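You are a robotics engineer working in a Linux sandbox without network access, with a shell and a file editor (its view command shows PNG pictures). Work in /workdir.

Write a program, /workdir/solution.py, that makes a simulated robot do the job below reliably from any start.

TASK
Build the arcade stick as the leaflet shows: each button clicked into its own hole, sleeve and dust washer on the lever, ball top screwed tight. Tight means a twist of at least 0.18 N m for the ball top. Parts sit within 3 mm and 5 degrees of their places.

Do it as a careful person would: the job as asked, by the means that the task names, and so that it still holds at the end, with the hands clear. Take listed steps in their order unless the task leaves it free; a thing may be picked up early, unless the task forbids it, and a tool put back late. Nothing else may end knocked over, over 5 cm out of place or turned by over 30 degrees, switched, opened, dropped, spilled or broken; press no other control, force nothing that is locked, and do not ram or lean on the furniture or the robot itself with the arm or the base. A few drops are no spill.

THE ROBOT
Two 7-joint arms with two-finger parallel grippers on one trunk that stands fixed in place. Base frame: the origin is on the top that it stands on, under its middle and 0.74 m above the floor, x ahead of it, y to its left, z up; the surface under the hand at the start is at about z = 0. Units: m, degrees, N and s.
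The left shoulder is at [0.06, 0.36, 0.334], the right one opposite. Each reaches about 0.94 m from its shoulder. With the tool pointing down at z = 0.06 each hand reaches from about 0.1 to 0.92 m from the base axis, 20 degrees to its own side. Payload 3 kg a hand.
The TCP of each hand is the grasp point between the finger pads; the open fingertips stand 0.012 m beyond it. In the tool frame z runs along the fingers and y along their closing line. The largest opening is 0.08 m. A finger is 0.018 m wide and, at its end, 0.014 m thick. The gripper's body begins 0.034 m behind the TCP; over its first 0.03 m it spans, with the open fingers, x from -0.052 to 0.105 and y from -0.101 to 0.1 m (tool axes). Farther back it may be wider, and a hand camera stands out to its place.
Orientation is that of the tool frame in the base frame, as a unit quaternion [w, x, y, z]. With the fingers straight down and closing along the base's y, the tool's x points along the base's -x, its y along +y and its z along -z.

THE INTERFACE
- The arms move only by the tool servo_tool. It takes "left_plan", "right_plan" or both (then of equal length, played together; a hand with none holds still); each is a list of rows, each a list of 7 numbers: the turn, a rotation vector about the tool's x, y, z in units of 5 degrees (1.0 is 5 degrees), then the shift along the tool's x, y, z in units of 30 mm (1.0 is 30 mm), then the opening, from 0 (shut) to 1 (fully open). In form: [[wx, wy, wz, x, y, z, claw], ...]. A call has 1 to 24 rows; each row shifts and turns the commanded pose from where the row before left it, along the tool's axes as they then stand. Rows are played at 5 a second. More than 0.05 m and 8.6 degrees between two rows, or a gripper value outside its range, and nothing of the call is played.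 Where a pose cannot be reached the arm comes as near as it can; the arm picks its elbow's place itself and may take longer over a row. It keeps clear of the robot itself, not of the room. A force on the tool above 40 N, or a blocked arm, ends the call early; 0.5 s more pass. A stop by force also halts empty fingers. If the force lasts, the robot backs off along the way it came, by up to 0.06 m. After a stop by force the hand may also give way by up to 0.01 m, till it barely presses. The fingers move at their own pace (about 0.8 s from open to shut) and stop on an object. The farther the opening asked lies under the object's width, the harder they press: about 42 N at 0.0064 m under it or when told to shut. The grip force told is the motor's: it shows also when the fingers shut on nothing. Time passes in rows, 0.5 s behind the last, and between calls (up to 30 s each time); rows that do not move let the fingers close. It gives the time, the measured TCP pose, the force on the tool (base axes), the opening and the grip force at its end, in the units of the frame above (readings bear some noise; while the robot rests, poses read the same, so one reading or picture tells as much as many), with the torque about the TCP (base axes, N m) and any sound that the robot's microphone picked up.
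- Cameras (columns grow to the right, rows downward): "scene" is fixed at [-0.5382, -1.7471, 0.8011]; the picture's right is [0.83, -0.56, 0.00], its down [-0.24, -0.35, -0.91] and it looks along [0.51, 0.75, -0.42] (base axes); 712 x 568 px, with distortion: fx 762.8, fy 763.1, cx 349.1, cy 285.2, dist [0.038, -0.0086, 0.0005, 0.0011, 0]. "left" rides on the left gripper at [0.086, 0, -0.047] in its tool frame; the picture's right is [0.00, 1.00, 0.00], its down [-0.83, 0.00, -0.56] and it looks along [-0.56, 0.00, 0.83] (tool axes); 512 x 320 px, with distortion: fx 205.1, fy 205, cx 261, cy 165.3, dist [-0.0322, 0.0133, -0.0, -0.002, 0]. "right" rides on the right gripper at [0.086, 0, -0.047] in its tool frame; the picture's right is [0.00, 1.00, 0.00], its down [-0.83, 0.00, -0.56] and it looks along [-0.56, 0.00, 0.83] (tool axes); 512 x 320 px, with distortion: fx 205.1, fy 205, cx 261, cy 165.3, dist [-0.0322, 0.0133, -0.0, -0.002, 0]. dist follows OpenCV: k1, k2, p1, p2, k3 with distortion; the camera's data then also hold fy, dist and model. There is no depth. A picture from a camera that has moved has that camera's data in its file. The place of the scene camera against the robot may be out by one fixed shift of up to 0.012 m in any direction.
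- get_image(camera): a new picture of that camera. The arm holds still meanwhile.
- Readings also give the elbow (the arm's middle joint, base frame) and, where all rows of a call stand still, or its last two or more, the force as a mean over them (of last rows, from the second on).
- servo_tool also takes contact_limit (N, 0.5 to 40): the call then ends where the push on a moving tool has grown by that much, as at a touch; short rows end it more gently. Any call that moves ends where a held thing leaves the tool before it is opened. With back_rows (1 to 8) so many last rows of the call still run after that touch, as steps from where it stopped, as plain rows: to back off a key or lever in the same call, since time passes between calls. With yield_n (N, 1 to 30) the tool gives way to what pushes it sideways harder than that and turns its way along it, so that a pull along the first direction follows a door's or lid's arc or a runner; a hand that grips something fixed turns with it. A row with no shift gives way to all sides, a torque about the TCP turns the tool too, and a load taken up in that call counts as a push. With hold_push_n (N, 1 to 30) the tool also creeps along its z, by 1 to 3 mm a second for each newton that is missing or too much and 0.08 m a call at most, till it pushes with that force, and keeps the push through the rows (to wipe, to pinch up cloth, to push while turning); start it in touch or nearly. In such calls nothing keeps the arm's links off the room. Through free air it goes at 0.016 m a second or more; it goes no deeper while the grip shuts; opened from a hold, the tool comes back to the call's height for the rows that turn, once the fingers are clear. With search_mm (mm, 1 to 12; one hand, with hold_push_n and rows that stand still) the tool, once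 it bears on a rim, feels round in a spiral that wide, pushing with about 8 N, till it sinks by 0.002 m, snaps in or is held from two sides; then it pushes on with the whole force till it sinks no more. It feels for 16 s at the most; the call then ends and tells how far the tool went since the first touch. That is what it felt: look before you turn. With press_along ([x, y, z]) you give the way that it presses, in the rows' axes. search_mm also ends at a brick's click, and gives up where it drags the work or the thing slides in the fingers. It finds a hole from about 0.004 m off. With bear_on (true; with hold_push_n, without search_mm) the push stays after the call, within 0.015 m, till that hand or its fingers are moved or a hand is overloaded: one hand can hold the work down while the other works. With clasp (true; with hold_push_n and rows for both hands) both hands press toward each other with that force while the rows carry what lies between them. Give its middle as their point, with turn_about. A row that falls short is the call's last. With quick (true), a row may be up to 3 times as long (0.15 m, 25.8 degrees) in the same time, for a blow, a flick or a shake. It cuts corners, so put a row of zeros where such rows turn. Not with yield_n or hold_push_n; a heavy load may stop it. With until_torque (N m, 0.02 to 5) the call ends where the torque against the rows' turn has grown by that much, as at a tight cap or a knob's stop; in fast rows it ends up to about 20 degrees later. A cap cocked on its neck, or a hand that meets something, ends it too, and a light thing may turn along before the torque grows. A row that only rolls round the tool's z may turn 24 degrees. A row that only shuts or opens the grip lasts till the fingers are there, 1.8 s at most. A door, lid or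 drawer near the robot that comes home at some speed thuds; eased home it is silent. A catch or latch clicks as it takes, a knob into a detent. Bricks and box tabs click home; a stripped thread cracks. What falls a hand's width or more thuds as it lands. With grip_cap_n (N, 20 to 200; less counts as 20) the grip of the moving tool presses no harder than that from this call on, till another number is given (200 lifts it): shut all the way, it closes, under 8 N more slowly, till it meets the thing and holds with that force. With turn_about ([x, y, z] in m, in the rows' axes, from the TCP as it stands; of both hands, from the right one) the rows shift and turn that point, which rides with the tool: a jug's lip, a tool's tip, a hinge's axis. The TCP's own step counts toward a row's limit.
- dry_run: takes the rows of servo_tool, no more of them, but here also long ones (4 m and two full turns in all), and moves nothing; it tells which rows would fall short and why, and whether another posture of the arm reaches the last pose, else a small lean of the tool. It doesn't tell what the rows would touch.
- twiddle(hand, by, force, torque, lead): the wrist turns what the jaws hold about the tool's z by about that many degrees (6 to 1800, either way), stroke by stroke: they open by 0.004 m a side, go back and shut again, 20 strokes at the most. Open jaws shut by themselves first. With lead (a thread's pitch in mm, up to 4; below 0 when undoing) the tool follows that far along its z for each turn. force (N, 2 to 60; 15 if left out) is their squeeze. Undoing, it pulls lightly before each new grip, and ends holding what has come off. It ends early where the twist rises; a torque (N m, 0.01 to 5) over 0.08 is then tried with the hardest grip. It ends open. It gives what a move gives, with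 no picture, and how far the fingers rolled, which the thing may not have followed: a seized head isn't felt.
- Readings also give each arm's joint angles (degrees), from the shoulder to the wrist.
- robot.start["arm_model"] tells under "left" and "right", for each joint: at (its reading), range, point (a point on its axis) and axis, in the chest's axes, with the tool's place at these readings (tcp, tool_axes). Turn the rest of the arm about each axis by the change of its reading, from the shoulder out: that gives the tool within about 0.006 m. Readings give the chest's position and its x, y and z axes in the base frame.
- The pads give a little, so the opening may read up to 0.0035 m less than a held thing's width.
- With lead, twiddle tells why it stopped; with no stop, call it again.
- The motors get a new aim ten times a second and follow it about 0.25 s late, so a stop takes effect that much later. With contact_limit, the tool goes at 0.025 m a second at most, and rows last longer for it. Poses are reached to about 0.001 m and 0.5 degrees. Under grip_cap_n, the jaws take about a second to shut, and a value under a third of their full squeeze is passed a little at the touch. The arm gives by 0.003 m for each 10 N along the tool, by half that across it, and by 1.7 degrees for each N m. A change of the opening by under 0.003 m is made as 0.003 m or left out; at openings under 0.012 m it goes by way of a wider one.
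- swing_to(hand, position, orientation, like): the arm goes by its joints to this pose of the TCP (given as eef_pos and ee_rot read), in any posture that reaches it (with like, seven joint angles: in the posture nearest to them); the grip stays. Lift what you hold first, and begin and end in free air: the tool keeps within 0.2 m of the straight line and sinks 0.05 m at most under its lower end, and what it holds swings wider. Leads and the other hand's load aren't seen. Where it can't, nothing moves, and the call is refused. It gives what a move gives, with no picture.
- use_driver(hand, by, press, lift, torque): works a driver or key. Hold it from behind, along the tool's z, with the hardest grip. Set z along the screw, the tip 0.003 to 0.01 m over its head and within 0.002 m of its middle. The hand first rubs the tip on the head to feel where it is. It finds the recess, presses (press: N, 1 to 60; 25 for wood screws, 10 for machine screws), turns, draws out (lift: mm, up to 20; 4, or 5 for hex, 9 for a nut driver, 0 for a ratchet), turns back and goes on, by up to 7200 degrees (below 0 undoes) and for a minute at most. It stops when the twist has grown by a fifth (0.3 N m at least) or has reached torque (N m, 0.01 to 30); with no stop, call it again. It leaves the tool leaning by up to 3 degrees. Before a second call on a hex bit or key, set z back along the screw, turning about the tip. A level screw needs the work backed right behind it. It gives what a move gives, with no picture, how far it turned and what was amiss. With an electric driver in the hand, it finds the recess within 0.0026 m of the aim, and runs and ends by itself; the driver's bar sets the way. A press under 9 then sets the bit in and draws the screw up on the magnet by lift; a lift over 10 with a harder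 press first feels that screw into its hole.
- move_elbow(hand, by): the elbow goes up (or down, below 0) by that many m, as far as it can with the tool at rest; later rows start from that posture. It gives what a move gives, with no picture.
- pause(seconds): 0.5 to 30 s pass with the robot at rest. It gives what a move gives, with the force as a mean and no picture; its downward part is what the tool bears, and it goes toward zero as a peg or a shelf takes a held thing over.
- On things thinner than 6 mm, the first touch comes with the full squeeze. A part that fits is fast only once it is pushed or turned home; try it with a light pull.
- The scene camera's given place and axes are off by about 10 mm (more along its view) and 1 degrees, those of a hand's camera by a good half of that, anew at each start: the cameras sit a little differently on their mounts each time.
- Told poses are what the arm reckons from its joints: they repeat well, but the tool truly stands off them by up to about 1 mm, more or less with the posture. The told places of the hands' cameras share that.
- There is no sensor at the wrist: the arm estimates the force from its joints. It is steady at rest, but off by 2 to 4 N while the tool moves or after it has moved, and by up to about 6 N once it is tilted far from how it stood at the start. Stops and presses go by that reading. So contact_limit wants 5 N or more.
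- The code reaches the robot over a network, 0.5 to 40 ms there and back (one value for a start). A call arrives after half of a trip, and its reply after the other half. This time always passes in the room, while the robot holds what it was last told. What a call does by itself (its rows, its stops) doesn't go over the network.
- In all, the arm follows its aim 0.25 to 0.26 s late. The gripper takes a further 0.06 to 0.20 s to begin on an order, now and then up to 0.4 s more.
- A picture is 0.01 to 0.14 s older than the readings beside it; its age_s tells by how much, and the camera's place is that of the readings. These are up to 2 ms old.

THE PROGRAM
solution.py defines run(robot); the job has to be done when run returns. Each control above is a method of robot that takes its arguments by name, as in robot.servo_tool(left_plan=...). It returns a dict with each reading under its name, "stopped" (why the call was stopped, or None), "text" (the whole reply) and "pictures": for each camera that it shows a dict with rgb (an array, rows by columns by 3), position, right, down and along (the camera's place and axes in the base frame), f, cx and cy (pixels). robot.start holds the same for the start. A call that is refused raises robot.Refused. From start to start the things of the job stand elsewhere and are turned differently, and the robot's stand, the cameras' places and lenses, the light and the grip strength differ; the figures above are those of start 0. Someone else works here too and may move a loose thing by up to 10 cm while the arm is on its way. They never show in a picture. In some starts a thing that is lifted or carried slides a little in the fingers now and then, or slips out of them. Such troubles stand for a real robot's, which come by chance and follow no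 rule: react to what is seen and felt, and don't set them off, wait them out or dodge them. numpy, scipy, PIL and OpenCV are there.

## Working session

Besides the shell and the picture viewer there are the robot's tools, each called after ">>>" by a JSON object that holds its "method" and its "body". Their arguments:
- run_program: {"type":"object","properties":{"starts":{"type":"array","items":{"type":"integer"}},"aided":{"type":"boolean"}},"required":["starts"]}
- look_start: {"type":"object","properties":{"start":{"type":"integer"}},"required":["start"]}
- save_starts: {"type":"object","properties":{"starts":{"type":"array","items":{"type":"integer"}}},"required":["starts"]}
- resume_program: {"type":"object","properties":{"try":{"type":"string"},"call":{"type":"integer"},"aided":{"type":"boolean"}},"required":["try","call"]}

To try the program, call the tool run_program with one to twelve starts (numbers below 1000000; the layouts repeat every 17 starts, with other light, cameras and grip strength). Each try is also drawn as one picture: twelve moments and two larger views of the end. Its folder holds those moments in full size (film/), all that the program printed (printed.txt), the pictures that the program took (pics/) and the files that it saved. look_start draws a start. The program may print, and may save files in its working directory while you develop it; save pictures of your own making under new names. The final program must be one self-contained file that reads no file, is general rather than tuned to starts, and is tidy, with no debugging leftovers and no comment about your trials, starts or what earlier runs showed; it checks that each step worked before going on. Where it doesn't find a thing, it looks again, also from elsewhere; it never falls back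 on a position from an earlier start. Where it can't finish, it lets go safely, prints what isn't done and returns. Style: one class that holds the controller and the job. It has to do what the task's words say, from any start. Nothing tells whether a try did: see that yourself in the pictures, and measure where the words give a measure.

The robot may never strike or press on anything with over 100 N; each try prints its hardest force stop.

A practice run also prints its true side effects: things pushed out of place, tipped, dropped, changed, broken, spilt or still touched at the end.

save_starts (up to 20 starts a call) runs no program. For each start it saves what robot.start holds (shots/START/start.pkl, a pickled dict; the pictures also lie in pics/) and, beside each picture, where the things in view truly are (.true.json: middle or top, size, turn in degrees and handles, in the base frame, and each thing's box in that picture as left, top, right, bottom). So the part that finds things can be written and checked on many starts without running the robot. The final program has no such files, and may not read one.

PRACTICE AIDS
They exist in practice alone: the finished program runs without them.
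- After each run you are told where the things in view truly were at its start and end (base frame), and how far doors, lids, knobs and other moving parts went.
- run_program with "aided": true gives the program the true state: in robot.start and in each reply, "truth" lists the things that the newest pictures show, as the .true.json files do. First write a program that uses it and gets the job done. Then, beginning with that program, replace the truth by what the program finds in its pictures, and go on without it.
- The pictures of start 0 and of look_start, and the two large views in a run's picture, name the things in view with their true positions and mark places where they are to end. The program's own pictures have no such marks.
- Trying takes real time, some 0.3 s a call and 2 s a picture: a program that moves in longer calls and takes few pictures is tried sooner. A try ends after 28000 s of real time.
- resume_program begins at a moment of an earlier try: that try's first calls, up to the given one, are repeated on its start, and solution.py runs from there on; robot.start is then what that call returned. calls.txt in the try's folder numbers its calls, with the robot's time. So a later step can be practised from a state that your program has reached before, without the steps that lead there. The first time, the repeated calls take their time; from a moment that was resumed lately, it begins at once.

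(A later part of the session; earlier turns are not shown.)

```bash
cd /workdir && wc -l src/*.py && cat src/0_head.py src/1_util.py
```

```text
  126 src/0_head.py
  133 src/1_util.py
  230 src/2_arm.py
   97 src/3_move.py
  149 src/4_see.py
   68 src/5_case.py
   83 src/6_room.py
   84 src/7_parts.py
  138 src/8_survey.py
  363 src/9_job.py
 1471 total
"""Builds the arcade stick: six buttons, then sleeve, dust washer and ball top.

Lengths are in m and angles in degrees. A pose is a 4 x 4 matrix in the base frame; the z axis
of a part's pose is its axis of symmetry and points to the end that is up in the finished stick.
"""
from functools import cache, partial
from itertools import product
from types import SimpleNamespace

import cv2
import numpy as np
from scipy.spatial.transform import Rotation

HANDS = ("left", "right")
OTHER = {"left": "right", "right": "left"}
UP = np.array([0.0, 0.0, 1.0])
FIXED = 1e-6

# The arm: (a, d, cos alpha, sin alpha) of each link, and how readings become joint angles.
LINKS = ((0, 0, 1, 0), (0, 0, 0, -1), (0, 0.316, 0, 1), (0.0825, 0, 0, 1),
         (-0.0825, 0.384, 0, -1), (0, 0, 0, 1), (0.088, 0, 0, 1))
WRIST_TO_TCP = 0.207
JOINT_SIGN = {"left": np.array([-1, 1, -1, -1, -1, -1, -1]),
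              "right": np.array([1, 1, 1, -1, 1, -1, 1])}
JOINT_ZERO = np.array([0, 0, 0, 0, 0, 180, 180])
# The usual posture, and two with the wrist turned outward that reach close to the arm's own foot.
SEEDS = np.array([(0.0, 10, 0, 125, 0, 45, 0), (12, 15, 0, 165, 140, 0, 0), (-12, 15, 0, 165, -140, 0, 0)])
PARKED = {"left": np.array([0.0, -35, 0, 120, 0, 95, 0]),
          "right": np.array([-30.0, -35, 0, 120, 0, 95, -30])}
OPENING, GAPE = 0.08, 0.013
GROOVE, FINGERTIP = 0.004, 0.012
PAD_EDGE = np.array([(0.00754, 0.01018, 0.01048), (0.00862, 0.00963, -0.00515), (-0.009, 0.00975, -0.00503)])
LENS = np.array([0.086, 0.0, -0.047])
LENS_TILT = 34.2

# Balls that cover the robot: (link, x, y, z, radius), or (x, y, z, radius) in the tool frame.
ARM_BALLS = np.array([
    (0, 0, 0, -.11, .058), (0, 0, 0, -.17, .058), (0, 0, -.03, 0, .058), (0, 0, -.075, 0, .058),
    (0, 0, -.035, -.06, .055), (1, 0, 0, .03, .058), (1, 0, 0, .075, .058),
    (1, 0, -.06, .035, .055), (1, 0, -.12, 0, .058), (1, 0, -.17, 0, .058),
    (2, 0, 0, -.1, .06), (2, .01, .01, -.06, .055), (2, .045, .03, -.03, .055),
    (2, .08, .06, 0, .055), (2, .08, .02, 0, .055), (3, 0, 0, .02, .055), (3, 0, 0, .06, .055),
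    (3, -.04, .03, .03, .055), (3, -.08, .095, 0, .06), (3, -.08, .06, 0, .055),
    (4, 0, 0, -.22, .06), (4, 0, .04, -.17, .05), (4, 0, .075, -.13, .035),
    (4, 0, .085, -.09, .035), (4, 0, .09, -.05, .035), (4, 0, .04, 0, .052),
    (4, 0, .08, 0, .052), (5, 0, 0, 0, .052), (5, .044, 0, 0, .05), (5, .088, -.01, 0, .05),
    (5, .088, .035, 0, .052), (6, 0, 0, .07, .048)])
COLUMN, FOREARM = slice(0, 10), slice(23, None)
HAND_BALLS = np.array(
    [(x, y, -.045, .011) for x in (-.011, .011) for y in np.linspace(-.094, .094, 16)]
    + [(0, y, -.078, .029) for y in np.linspace(-.078, .078, 7)]
    + [(0, y, -.125, .034) for y in (-.07, -.035, .035, .07)]
    + [(-.044, y, z, .014) for y in (-.009, .009) for z in (-.056, -.075)]
    + [(x, y, z, .011) for y in (-.007, .007)
       for x, z in ((.099, -.054), (.107, -.066), (.095, -.074), (.087, -.062), (.06, -.083))])
FINGER_BALLS = np.array(
    [(x, y, .0075, .005) for x in (-.0045, .0045) for y in (.0045, .0115)]
    + [(0, .008, -.002, .01), (0, .015, -.016, .011), (0, .017, -.028, .012)])

# The arms' feet and the mast between them: place, pitch, half sizes and rounding. They include
# the distance that the robot itself keeps from them.
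STAND = [((0.06, y, 0), 0, (0.095, 0.095, 0.16), 0.095) for y in (-0.36, 0.36)] + [
    ((0.01, y, 0), 0, (0.142, 0.11, 0.07), 0.1) for y in (-0.36, 0.36)] + [
    ((-0.03, 0, 0), 0, (0.06, 0.06, 0.11), 0.06), ((-0.05, 0, 0), 0, (0.095, 0.035, 0.118), 0.01),
    ((-0.01, 0, 0), -14, (0.035, 0.035, 1.3), 0.035)]
WALLS = np.array([0.72, 0.55])

# Half sizes of the leaflets, which lean back, and of the block with three pegs.
LEAFLET, LEAFLET_PITCH = np.array([0.1525, 0.21, 0.003]), -60
BLOCK = np.array([0.095, 0.03, 0.01])

# The case, in its own frame; its origin is the middle of the panel.
PANEL = 0.0524
CASE = np.array([0.14, 0.085, PANEL])
LEVER = (-0.078, 0.008)
LEVER_TOP = 0.088
HOLES = {"pink": (0.093, 0.031), "teal": (0.052, 0.034), "yellow": (0.012, 0.020),
         "blue": (0.087, -0.011), "orange": (0.046, -0.008), "white": (0.006, -0.022)}
RINGS = np.array([(*LEVER, 0.0297)] + [(*hole, 0.0181) for hole in HOLES.values()])

# The parts, about their origins.
#   outline: (radius, height) along the coloured surface; drums: (radius, from, to) of what covers it
#   foot, top: how far it reaches down and up; size: the radius of the blob that it makes
#   rests: (lean, height) for each way that it can lie; hold: the height at which it is gripped
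#   totter: the lean from which it still settles upright; release: the opening that lets it go
#   seat: its height over the panel once in place; entry: how far over that it meets hole or lever
#   drop: how far over the seat it is let go; proud: from how far over it it can be fastened
#   straddle, push: the opening and the forces with which the fingertips press it home
BUTTON = SimpleNamespace(
    outline=((0.012, -0.0258), (0.012, -0.0198), (0.013, -0.0198), (0.0147, -0.016),
             (0.0147, -0.0018), (0.01675, -0.0018), (0.01675, 0.0012), (0.0123, 0.0017),
             (0.0123, 0.0055), (0.008, 0.0068), (0, 0.0072)),
    drums=((0.01675, -0.0258, 0.0017), (0.0123, 0, 0.0072)),
    radius=0.01675, foot=0.0258, top=0.0072, size=0.017,
    rests=((0, 0.0258), (82, 0.0168), (180, 0.0072)), hold=0, totter=24, release=0.04,
    seat=0.0016, entry=0.024, drop=0.009, proud=0.02, straddle=0, push=(18, 30))
SLEEVE = SimpleNamespace(
    outline=((0.00675, -0.015), (0.00675, 0.015)), drums=((0.00675, -0.015, 0.015),),
    radius=0.00675, foot=0.015, top=0.015, size=0.009,
    rests=((0, 0.015), (90, 0.00675)), hold=0.009, totter=16, release=0.024,
    seat=0.0106, entry=0.04, drop=0.006, proud=0.003)
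WASHER = SimpleNamespace(
    outline=((0.019, -0.001), (0.019, 0.001)), drums=((0.019, -0.001, 0.001),),
    radius=0.019, foot=0.001, top=0.001, size=0.018,
    rests=((0, 0.013), (0, 0.001)), hold=0, totter=30, release=0.058,
    seat=0.001, entry=0.036, drop=0.01, proud=0.03, straddle=0.02, push=(6,))
BALL = SimpleNamespace(
    outline=[(0.0175 * np.cos(a), 0.0175 * np.sin(a)) for a in np.linspace(-1.23, 1.5, 24)],
    drums=((0.0175, -0.0175, 0.0175),),
    radius=0.0175, foot=0.0165, top=0.0175, size=0.0175,
    rests=((0, 0.0165),), hold=0, totter=10, release=0.046,
    seat=0.0421, entry=0.011, drop=0.006, proud=0.008)
SHAPES = {**dict.fromkeys(HOLES, BUTTON), "sleeve": SLEEVE, "washer": WASHER, "ball": BALL}
# Hue, how far it may be off, and the saturation from which a colour counts.
COLOURS = {"pink": (336, 20, 0.12), "teal": (183, 22, 0.15), "yellow": (47, 10, 0.36),
           "blue": (221, 16, 0.2), "orange": (24, 10, 0.45), "sleeve": (2, 14, 0.16),
           "ball": (2, 12, 0.35), "case": (255, 28, 0.03), "block": (21, 10, 0.2)}

# Screwing: the turn of one stroke, the turn that the thread takes, and the twist that is tight.
STROKE, THREAD, TIGHT = 200, 2200, 0.18
# Grasps: the tilts of the tool, and where else than mid-groove it may meet a part in a tight corner.
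TILTS = (0, -6, 6, -12, 12, -18, 18, -26, 26, -34, 34, 42, 48, 54, 60)
CORNERS = np.array([(side * x, y, z) for side in (-1, 1) for x, y, z in
                    ((0.007, 0, 0.008), (0.005, -0.018, 0.005), (0.005, 0.018, 0.005))])
# What it costs, as plans are rated, to set a part down and take it anew.
DETOUR = 4

def pose(place=(0, 0, 0), yaw=0.0, pitch=0.0):
    matrix = np.eye(4)
    matrix[:3, :3] = Rotation.from_euler("ZY", (yaw, pitch), degrees=True).as_matrix()
    matrix[:3, 3] = place
    return matrix


def hand_pose(place, yaw=0.0, tilt=0.0):
    """The tool pointing down; a positive tilt raises the camera's side."""
    return pose(place, yaw, 180 + tilt)


def bearing(vector):
    return np.degrees(np.arctan2(vector[1], vector[0]))


def facing(axis, place=(0, 0, 0)):
    """A pose whose z runs along the axis and whose y is level."""
    return pose(place, bearing(axis), lean(axis))


def lean(axis):
    """The angle between an axis and straight up."""
    return np.degrees(np.arctan2(length(axis[..., :2]), axis[..., 2]))


def level(matrix, distance):
    """How much of a level shift by that distance can fall on each axis of a pose."""
    return distance * length(matrix[:2, :3].T)


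def shifted(matrix, by):
    moved = np.array(matrix)
    moved[..., :3, 3] += by
    return moved


def nudged(matrix, by):
    """The pose shifted by by[:3] and turned in place by the rotation vector by[3:], in radians."""
    moved = shifted(matrix, by[:3])
    moved[:3, :3] = cv2.Rodrigues(np.array(by[3:], float))[0] @ matrix[:3, :3]
    return moved


def carry(matrix, points):
    return np.asarray(points) @ np.swapaxes(matrix[..., :3, :3], -1, -2) + (
        matrix[:3, 3] if matrix.ndim == 2 else matrix[..., None, :3, 3])


def length(vectors):
    return np.linalg.norm(vectors, axis=-1)


def unit(vectors):
    return vectors / np.maximum(length(vectors), 1e-12)[..., None]


def circle(count):
    angles = np.linspace(0, 2 * np.pi, count, endpoint=False)
    return np.stack([np.cos(angles), np.sin(angles), 0 * angles], -1)


def lattice(xs, ys, z):
    x, y = np.meshgrid(xs, ys, indexing="ij")
    return np.stack([x, y, np.full_like(x, z)], -1)


def ramp(values, start, end):
    return np.clip((values - start) / (end - start), 0, 1)


def cramp(gaps):
    """What a narrow gap adds to the cost of a plan."""
    return np.where(gaps > 0.002, 6 * ramp(gaps, 0.025, 0) ** 2, np.inf)


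def cheapest(plans):
    return min(plans, key=lambda plan: plan.cost)


@cache
def surface(name):
    """Points all over a part's coloured surface."""
    corners = np.array(SHAPES[name].outline)
    outline = np.concatenate([np.linspace(a, b, int(length(b - a) / 0.001) + 2)
                              for a, b in zip(corners, corners[1:])])
    return (outline[:, None, :1] * circle(72) + outline[:, None, 1:] * UP).reshape(-1, 3)


def between_pads(shape, tool, part):
    """A part's pose in the tool frame, once the pads have centred it and squared it up."""
    held = np.linalg.inv(tool) @ part
    axis = held[:3, 2] * (-1 if shape.top == shape.foot and held[2, 2] > 0 else 1)
    return pose(held[:3, 3] * [1, 0, 1], 0, bearing(axis[[2, 0]]))


def blur(image, sigma):
    return cv2.GaussianBlur(np.asarray(image, np.float32), (0, 0), sigma)


def sample(image, pixels):
    pixels = np.clip(pixels, -9999, 9999).astype(np.float32)
    return cv2.remap(image, pixels, None, cv2.INTER_CUBIC, borderMode=cv2.BORDER_REPLICATE)


def project(view, points):
    """The pixels of points that are given in the camera's frame."""
    depth = np.maximum(points[..., 2], 0.3 * length(points))
    x, y = points[..., 0] / depth, points[..., 1] / depth
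    k1, k2, p1, p2, k3 = view.distortion
    square = x * x + y * y
    gain = 1 + square * (k1 + square * (k2 + square * k3)) + 2 * (p1 * y + p2 * x)
    bent = np.stack([x * gain + p2 * square, y * gain + p1 * square], -1)
    return bent * np.diag(view.lens)[:2] + view.lens[:2, 2]


def prism(middle, halves, rounding=0.0):
    """An obstacle: a box with these half sizes about a pose, its edges along z rounded."""
    return np.r_[np.linalg.inv(middle)[:3].ravel(), halves, rounding].astype(np.float32)


def prism_distance(points, prisms):
    """The distance of each point from each prism, below 0 inside."""
    def joined(a, b):
        return np.where((a > 0) & (b > 0), np.sqrt(a * a + b * b), np.maximum(a, b))

    points, rows = np.asarray(points, np.float32), np.transpose(prisms)
    x, y, z = (np.abs(points @ rows[4 * k:4 * k + 3] + rows[4 * k + 3]) - rows[12 + k]
               for k in range(3))
    return joined(joined(x + rows[15], y + rows[15]) - rows[15], z)
```

```bash
cd /workdir && cat src/2_arm.py src/3_move.py
```

```text
class ArcadeStickBuilder:
    """The controller and the job."""

    def __init__(self, robot):
        self.robot = robot
        self.readings = dict(robot.start)
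        model = robot.start["arm_model"]
        self.limits = {hand: np.array(model[hand]["range"]).T for hand in HANDS}
        self.shoulder = {hand: np.add(model[hand]["point"][0], robot.start["chest position"])
                         for hand in HANDS}
        self.opening = {hand: OPENING for hand in HANDS}
        self.load = {hand: np.zeros((0, 4)) for hand in HANDS}
        self.mount = {hand: np.zeros(6) for hand in HANDS}
        self.white = {}
        self.random = np.random.default_rng(0)
        self.sounds = ""
        self.case = None
        self.parts = {}
        self.hints = {}
        self.held = None
        self.placed = False
        self.mishaps = 0
        self.balked = 0
        self.turned = 0
        self.tried = []
        self.done = []
        self.leaflets = []
        self.block = []
        self.bare = np.zeros((0, 3))
        self.stand = [prism(pose(place, 0, pitch), halves, rounding)
                      for place, pitch, halves, rounding in STAND]
        self.scenery = [prism(pose((0.8, 0, 0)), (0.8 - front, 2, height))
                        for front, height in ((0.1, 0.1), (0.4, 0.19), (0.45, 0.29))]

    # Kinematics and clearance

    def tool(self, hand):
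        matrix = pose(self.readings[f"{hand}_eef_pos"])
        turn = Rotation.from_quat(self.readings[f"{hand}_ee_rot"], scalar_first=True)
        matrix[:3, :3] = turn.as_matrix()
        return matrix

    def joints(self, hand):
        return np.array(self.readings[f"{hand}_joint angles"])

    def width(self, hand):
        return self.readings[f"{hand}_gripper_width"]

    def frames(self, hand, joints):
        """The poses of the seven links and of the tool, for any array of postures."""
        angles = np.radians(joints * JOINT_SIGN[hand] + JOINT_ZERO)
        cos, sin, one = np.cos(angles), np.sin(angles), np.ones_like(angles)
        a, d, ca, sa = np.array(LINKS).T
        steps = np.stack([cos, -sin, 0 * one, a * one,
                          sin * ca, cos * ca, -sa * one, -d * sa * one,
                          sin * sa, cos * sa, ca * one, d * ca * one,
                          0 * one, 0 * one, 0 * one, one], -1).reshape(*angles.shape, 4, 4)
        chain = [shifted(steps[..., 0, :, :], self.shoulder[hand])]
        for link in range(1, 7):
            chain.append(chain[-1] @ steps[..., link, :, :])
        chain.append(shifted(chain[-1], WRIST_TO_TCP * chain[-1][..., :3, 2]))
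        return np.stack(chain, -3)

    def strain(self, hand, joints):
        """How far each joint is from where it is at ease, from -1 to 1."""
        low, high = self.limits[hand]
        strain = (2 * joints - low - high) / (high - low)
        outward = np.abs(joints[:, 4]) > 115
        strain[outward, 4] = (joints[outward, 4] - 145 * np.sign(joints[outward, 4])) / 40
        return strain

    def solve(self, hand, goals, joints, rounds=8):
        """Leads each posture to its goal; returns the postures and which of them got there."""
        low, high = self.limits[hand] + [[3, 3, 3, 32, 3, 3, 4], [-3, -3, -3, -1.5, -3, -3, -4]]
        for left in range(rounds, -1, -1):
            frames = self.frames(hand, joints)
            tool, axes = frames[:, 7], frames[:, :7, :3, 2] * JOINT_SIGN[hand][:, None]
            turn = np.cross(tool[:, :3, :3], goals[:, :3, :3], axis=1).sum(2) / 2
            error = np.concatenate([goals[:, :3, 3] - tool[:, :3, 3], 0.25 * turn], 1)
            if not left:
                aligned = (tool[:, :3, :3] * goals[:, :3, :3]).sum((1, 2)) > 2
                return joints, (length(error) < 4e-4) & aligned
            error *= 0.12 / np.maximum(length(error), 0.12)[:, None]
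            levers = tool[:, None, :3, 3] - frames[:, :7, :3, 3]
            rates = np.concatenate([np.cross(axes, levers), 0.25 * axes], 2)
            freedom = np.clip(np.minimum(joints - low, high - joints) / 6, 0.02, 1)
            strain = self.strain(hand, joints)
            ease = -(left > 7) * (0.12 * strain * [0.3, 0.3, 1, 0, 1, 0, 0.3] + 0.2 * strain ** 9)
            spread = rates * freedom[..., None]
            gram = np.swapaxes(rates, 1, 2) @ spread + 2e-5 * np.eye(6)
            rest = error - np.einsum("nj,njk->nk", ease, rates)
            step = ease + (spread @ np.linalg.solve(gram, rest[..., None]))[..., 0]
            step *= 0.5 / np.maximum(np.abs(step).max(1), 0.5)[:, None]
            joints = np.clip(joints + np.degrees(step), low, high)

    def postures(self, hand, goals):
        """Postures that reach the goals, and which goal each of them reaches."""
        wrists = goals[:, :3, 3] - WRIST_TO_TCP * goals[:, :3, 2] - self.shoulder[hand]
        seed, index = np.nonzero((SEEDS[:, 4:5] == 0) | (length(wrists[:, :2]) < 0.28))
        joints, goals = SEEDS[seed], goals[index]
        sign, middle = JOINT_SIGN[hand][0], self.limits[hand][:, 6].mean()
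        joints[:, 0] += sign * bearing(wrists[index].T)
        rest = np.swapaxes(self.frames(hand, joints)[:, 7, :3, :3], 1, 2) @ goals[:, :3, :3]
        roll = bearing((rest[:, 0, 0] + rest[:, 1, 1], rest[:, 1, 0] - rest[:, 0, 1]))
        joints[:, 6] = (sign * roll - middle + 180) % 360 - 180 + middle
        joints, reached = self.solve(hand, goals, joints, rounds=28)
        return joints[reached], index[reached]

    def balls(self, hand, joints, width, load):
        frames = self.frames(hand, joints)
        finger = FINGER_BALLS + [0, width / 2, 0, 0]
        on_tool = np.concatenate([HAND_BALLS, finger, finger * [1, -1, 1, 1], load])
        links = frames[:, ARM_BALLS[:, 0].astype(int)]
        arm = np.einsum("nbij,bj->nbi", links[..., :3, :3], ARM_BALLS[:, 1:4]) + links[..., :3, 3]
        centres = np.concatenate([arm, carry(frames[:, 7], on_tool[:, :3])], 1)
        return centres, np.concatenate([ARM_BALLS[:, 4], on_tool[:, 3]])

    def obstacles(self, but=None):
        things = self.scenery + self.block
        if self.case is not None:
            foot = shifted(self.case, -PANEL * UP)
            things += [prism(foot, CASE, 0.012),
                       prism(foot @ pose((*LEVER, 0)), (0.005, 0.005, LEVER_TOP), 0.005)]
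        for name in self.parts.keys() - {but}:
            shape = SHAPES[name]
            part = self.seat(name) if name in self.done else self.parts[name]
            things += [prism(part @ pose((low + high) / 2 * UP), (radius, radius, (high - low) / 2), radius)
                       for radius, low, high in shape.drums]
        return things

    def room(self, points, obstacles):
        """How far points are from the table, the walls, the robot's stand and the obstacles."""
        return np.minimum.reduce([prism_distance(points, self.stand + obstacles).min(-1),
                                  points[..., 2], (WALLS - points[..., :2]).min(-1)])

    def clearance(self, hand, joints, obstacles, width=None, load=None):
        """For each posture, the least gap between this arm and anything else or itself."""
        def between(a, radii_a, b, radii_b):
            squares = ((a * a).sum(2)[..., None] + (b * b).sum(2)[:, None]
                       - 2 * a @ np.swapaxes(b, 1, 2))
            return (np.sqrt(np.abs(squares)) - radii_a[:, None] - radii_b).min((1, 2))

        other = OTHER[hand]
        centres, radii = self.balls(hand, joints, self.width(hand) if width is None else width,
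                                    self.load[hand] if load is None else load)
        posture = self.joints(other) if width is None else PARKED[other]
        far = self.balls(other, posture[None], self.width(other), self.load[other])
        room = self.room(centres[:, COLUMN.stop:], obstacles) - radii[COLUMN.stop:]
        first_finger = len(ARM_BALLS) - COLUMN.stop + len(HAND_BALLS)
        room[:, first_finger:] *= 1 if width is None else 4
        return np.minimum.reduce([
            room.min(1), between(centres, radii, *far) - 0.042,
            between(centres[:, FOREARM], radii[FOREARM], centres[:, COLUMN], radii[COLUMN]) - 0.005])

    def rate(self, hand, ways, obstacles, width, load=None):
        """Rates ways, each a few poses in a row, by clearance and ease.

        Returns each way's cost (infinite where it can't be gone) and the posture at its first pose.
        """
        ways = np.asarray(ways)
        load = np.zeros((0, 4)) if load is None else load
        costs, starts = np.full(len(ways), np.inf), np.zeros((len(ways), 7))
        joints, index = self.postures(hand, ways[:, 0])
        first, gap, strain = joints, np.full(len(index), np.inf), np.zeros(len(index))
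        for step in range(ways.shape[1]):
            if not len(index):
                return costs, starts
            before = joints
            joints, good = self.solve(hand, ways[index, step], joints, rounds=6 if step else 0)
            gap = np.minimum(gap, self.clearance(hand, joints, obstacles, width, load))
            stretch = np.clip((60 - joints[:, 3]) / 20, 0, None)
            jump = np.abs(joints - before).max(1)
            strain = np.maximum(strain, (self.strain(hand, joints) ** 8).sum(1) + stretch
                                + (joints[:, 4] / 100) ** 2 + (jump / 30) ** 2)
            good &= np.isfinite(cramp(gap)) & (jump < 45)
            joints, index, first, gap, strain = (
                values[good] for values in (joints, index, first, gap, strain))
        cost = strain + cramp(gap)
        for k in np.argsort(-cost):
            costs[index[k]], starts[index[k]] = cost[k], first[k]
        return costs, starts

    def route(self, hand, goal):
        """Postures that lead to the goal by free, nearly straight swings."""
        start, obstacles = self.joints(hand), self.obstacles()
        ends = np.array([start, goal])
        end_gaps = self.clearance(hand, ends, obstacles) - 0.003

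        def free(a, b):
            share = np.linspace(0, 1, int(length(b - a) / 4) + 3)[:, None]
            path = a + share * (b - a)
            tips = self.frames(hand, path)[:, 7, :3, 3]
            if (length(tips - tips[0] - share * (tips[-1] - tips[0])).max() > 0.16
                    or tips[:, 2].min() < tips[[0, -1], 2].min() - 0.03):
                return False
            need = np.minimum((end_gaps + margin * length(path[:, None] - ends) / 75).min(1), margin)
            return all((self.clearance(hand, path[k::4], obstacles) > need[k::4]).all()
                       for k in (2, 0, 1, 3) if k < len(path))

        margin = 0.03
        if free(start, goal):
            return [goal]
        low, high = self.limits[hand]
        trees = [[[start]], [[goal]]]
        for attempt in range(1200):
            side, scatter = attempt % 2, min(attempt // 8 / 4, 1)
            margin = np.interp(attempt, (30, 200), (0.03, 0.008))
            branch = trees[side][self.random.integers(len(trees[side])) if scatter else -1]
            if attempt % 4 < 2 or scatter < 1:
                rise = self.random.normal(0.045 * (1 + scatter) * UP, 0.06 * scatter)
                raised = shifted(self.frames(hand, branch[-1][None])[:, 7], rise)
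                via = self.solve(hand, raised, branch[-1][None], rounds=6)[0][0]
            else:
                via = branch[-1] + self.random.normal(0, 25, 7) * self.random.random()
            pull = 0.6 * scatter * self.random.random() * self.random.random(7)
            via = np.clip(via + pull * (ends[1 - side] - via), low + 2, high - 2)
            if not free(branch[-1], via):
                continue
            trees[side].append(branch + [via])
            nearest = min(trees[1 - side], key=lambda nodes: length(nodes[-1] - via))
            if free(via, nearest[-1]):
                nodes = (branch + [via] + nearest[::-1])[::1 - 2 * side]
                kept = [0]
                while kept[-1] < len(nodes) - 1:
                    kept.append(next(k for k in range(len(nodes) - 1, kept[-1], -1)
                                     if k == kept[-1] + 1 or free(nodes[kept[-1]], nodes[k])))
                return [nodes[k] for k in kept[1:]]
        raise RuntimeError(f"the {hand} arm finds no way")

    # Motion

    def act(self, control, **arguments):
        reply = getattr(self.robot, control)(**arguments)
        self.readings.update(reply)
        self.sounds += str(reply.get("heard", ""))
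        return reply

    def rows(self, hand, goals, pace, swivel):
        """Rows that lead the tool straight from pose to pose, by steps of at most that size."""
        rows, now = [], self.tool(hand)
        for goal in goals:
            turn = Rotation.from_matrix(now[:3, :3].T @ goal[:3, :3]).as_rotvec(degrees=True)
            shift = now[:3, :3].T @ (goal[:3, 3] - now[:3, 3])
            count = int(max(length(shift) / pace, length(turn) / swivel)) + 1
            for k in range(count):
                along = Rotation.from_rotvec(-turn * k / count, degrees=True).apply(shift)
                rows.append([*turn / count / 5, *along / count / 0.03, self.opening[hand] / OPENING])
            now = goal
        return np.array(rows)

    def glide(self, hand, *goals, pace=0.03, **options):
        return self.play(hand, self.rows(hand, goals, pace, 7), **options)

    def play(self, hand, rows, **options):
        """Plays any number of rows; returns why they stopped early, or None."""
        rows = np.array(rows, float)
        rows[:, 6] = self.opening[hand] / OPENING
        for batch in np.array_split(rows, (len(rows) + 23) // 24):
            stopped = self.act("servo_tool", **{f"{hand}_plan": batch.tolist()}, **options)["stopped"]
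            if stopped:
                return stopped
        return None

    def feel(self, hand, goal, force, pace=0.0015):
        """Goes slowly down to a goal, or until it touches; returns how far above the goal it is."""
        self.glide(hand, goal, pace=pace, contact_limit=force)
        return self.tool(hand)[2, 3] - goal[2, 3]

    def bear_down(self, hand, force, rows, **options):
        """Pushes straight down with that force for so many rows."""
        self.play(hand, np.zeros((rows, 7)), hold_push_n=force,
                  press_along=(-self.tool(hand)[2, :3]).tolist(), **options)

    def roll(self, hand, turn, **options):
        """Turns the tool about its own axis; returns the twist that it feels afterwards."""
        count = int(np.ceil(abs(turn) / 20))
        if self.play(hand, [[0, 0, turn / count / 5, 0, 0, 0, 0]] * count, **options):
            raise RuntimeError(f"the {hand} hand can't turn")
        return self.readings[f"{hand}_ft_torque"][2]

    def move(self, hand, *goals, pace=0.03, within=0.004):
        """Glides through free air and corrects until the tool is that near to the last goal."""
        stopped = self.glide(hand, *goals, pace=pace)
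        for _ in range(3):
            if not stopped and length((self.tool(hand) - goals[-1])[:3, 3]) > within:
                stopped = self.glide(hand, goals[-1], pace=pace)
        self.check_arrival(hand, goals[-1], stopped)

    def check_arrival(self, hand, goal, stopped):
        if stopped or length((self.tool(hand) - goal)[:3, 3]) > 0.01:
            raise RuntimeError(f"the {hand} arm was held up: {stopped or 'out of reach'}")

    def grip(self, hand, opening):
        self.opening[hand] = opening
        self.play(hand, np.zeros((2, 7)))

    def swing(self, hand, goal):
        """Takes the arm to a posture, round whatever is in the way."""
        if np.abs(goal - self.joints(hand)).max() > 1:
            for joints in self.route(hand, goal):
                self.leg(hand, joints)

    def leg(self, hand, goal, halvings=3):
        """One straight swing. Close to the robot's body, where that is refused, the tool glides."""
        path = np.linspace(self.joints(hand), goal, 7)
        tools = self.frames(hand, path)[1:, 7]
        turn = Rotation.from_matrix(tools[-1, :3, :3]).as_quat(scalar_first=True)
        try:
            stopped = self.act("swing_to", hand=hand, position=tools[-1, :3, 3].tolist(),
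                               orientation=turn.tolist(), like=goal.tolist())["stopped"]
        except self.robot.Refused:
            if halvings and np.abs(goal - path[0])[:6].max() > 30:
                self.leg(hand, path[3], halvings - 1)
                self.leg(hand, goal, halvings - 1)
                return
            stopped = self.glide(hand, *tools)
        self.check_arrival(hand, tools[-1], stopped)

    def parked(self, hand):
        return np.abs(PARKED[hand] - self.joints(hand)).max() < 10

    def park(self, hand):
        if not self.parked(hand):
            self.swing(hand, PARKED[hand])
```

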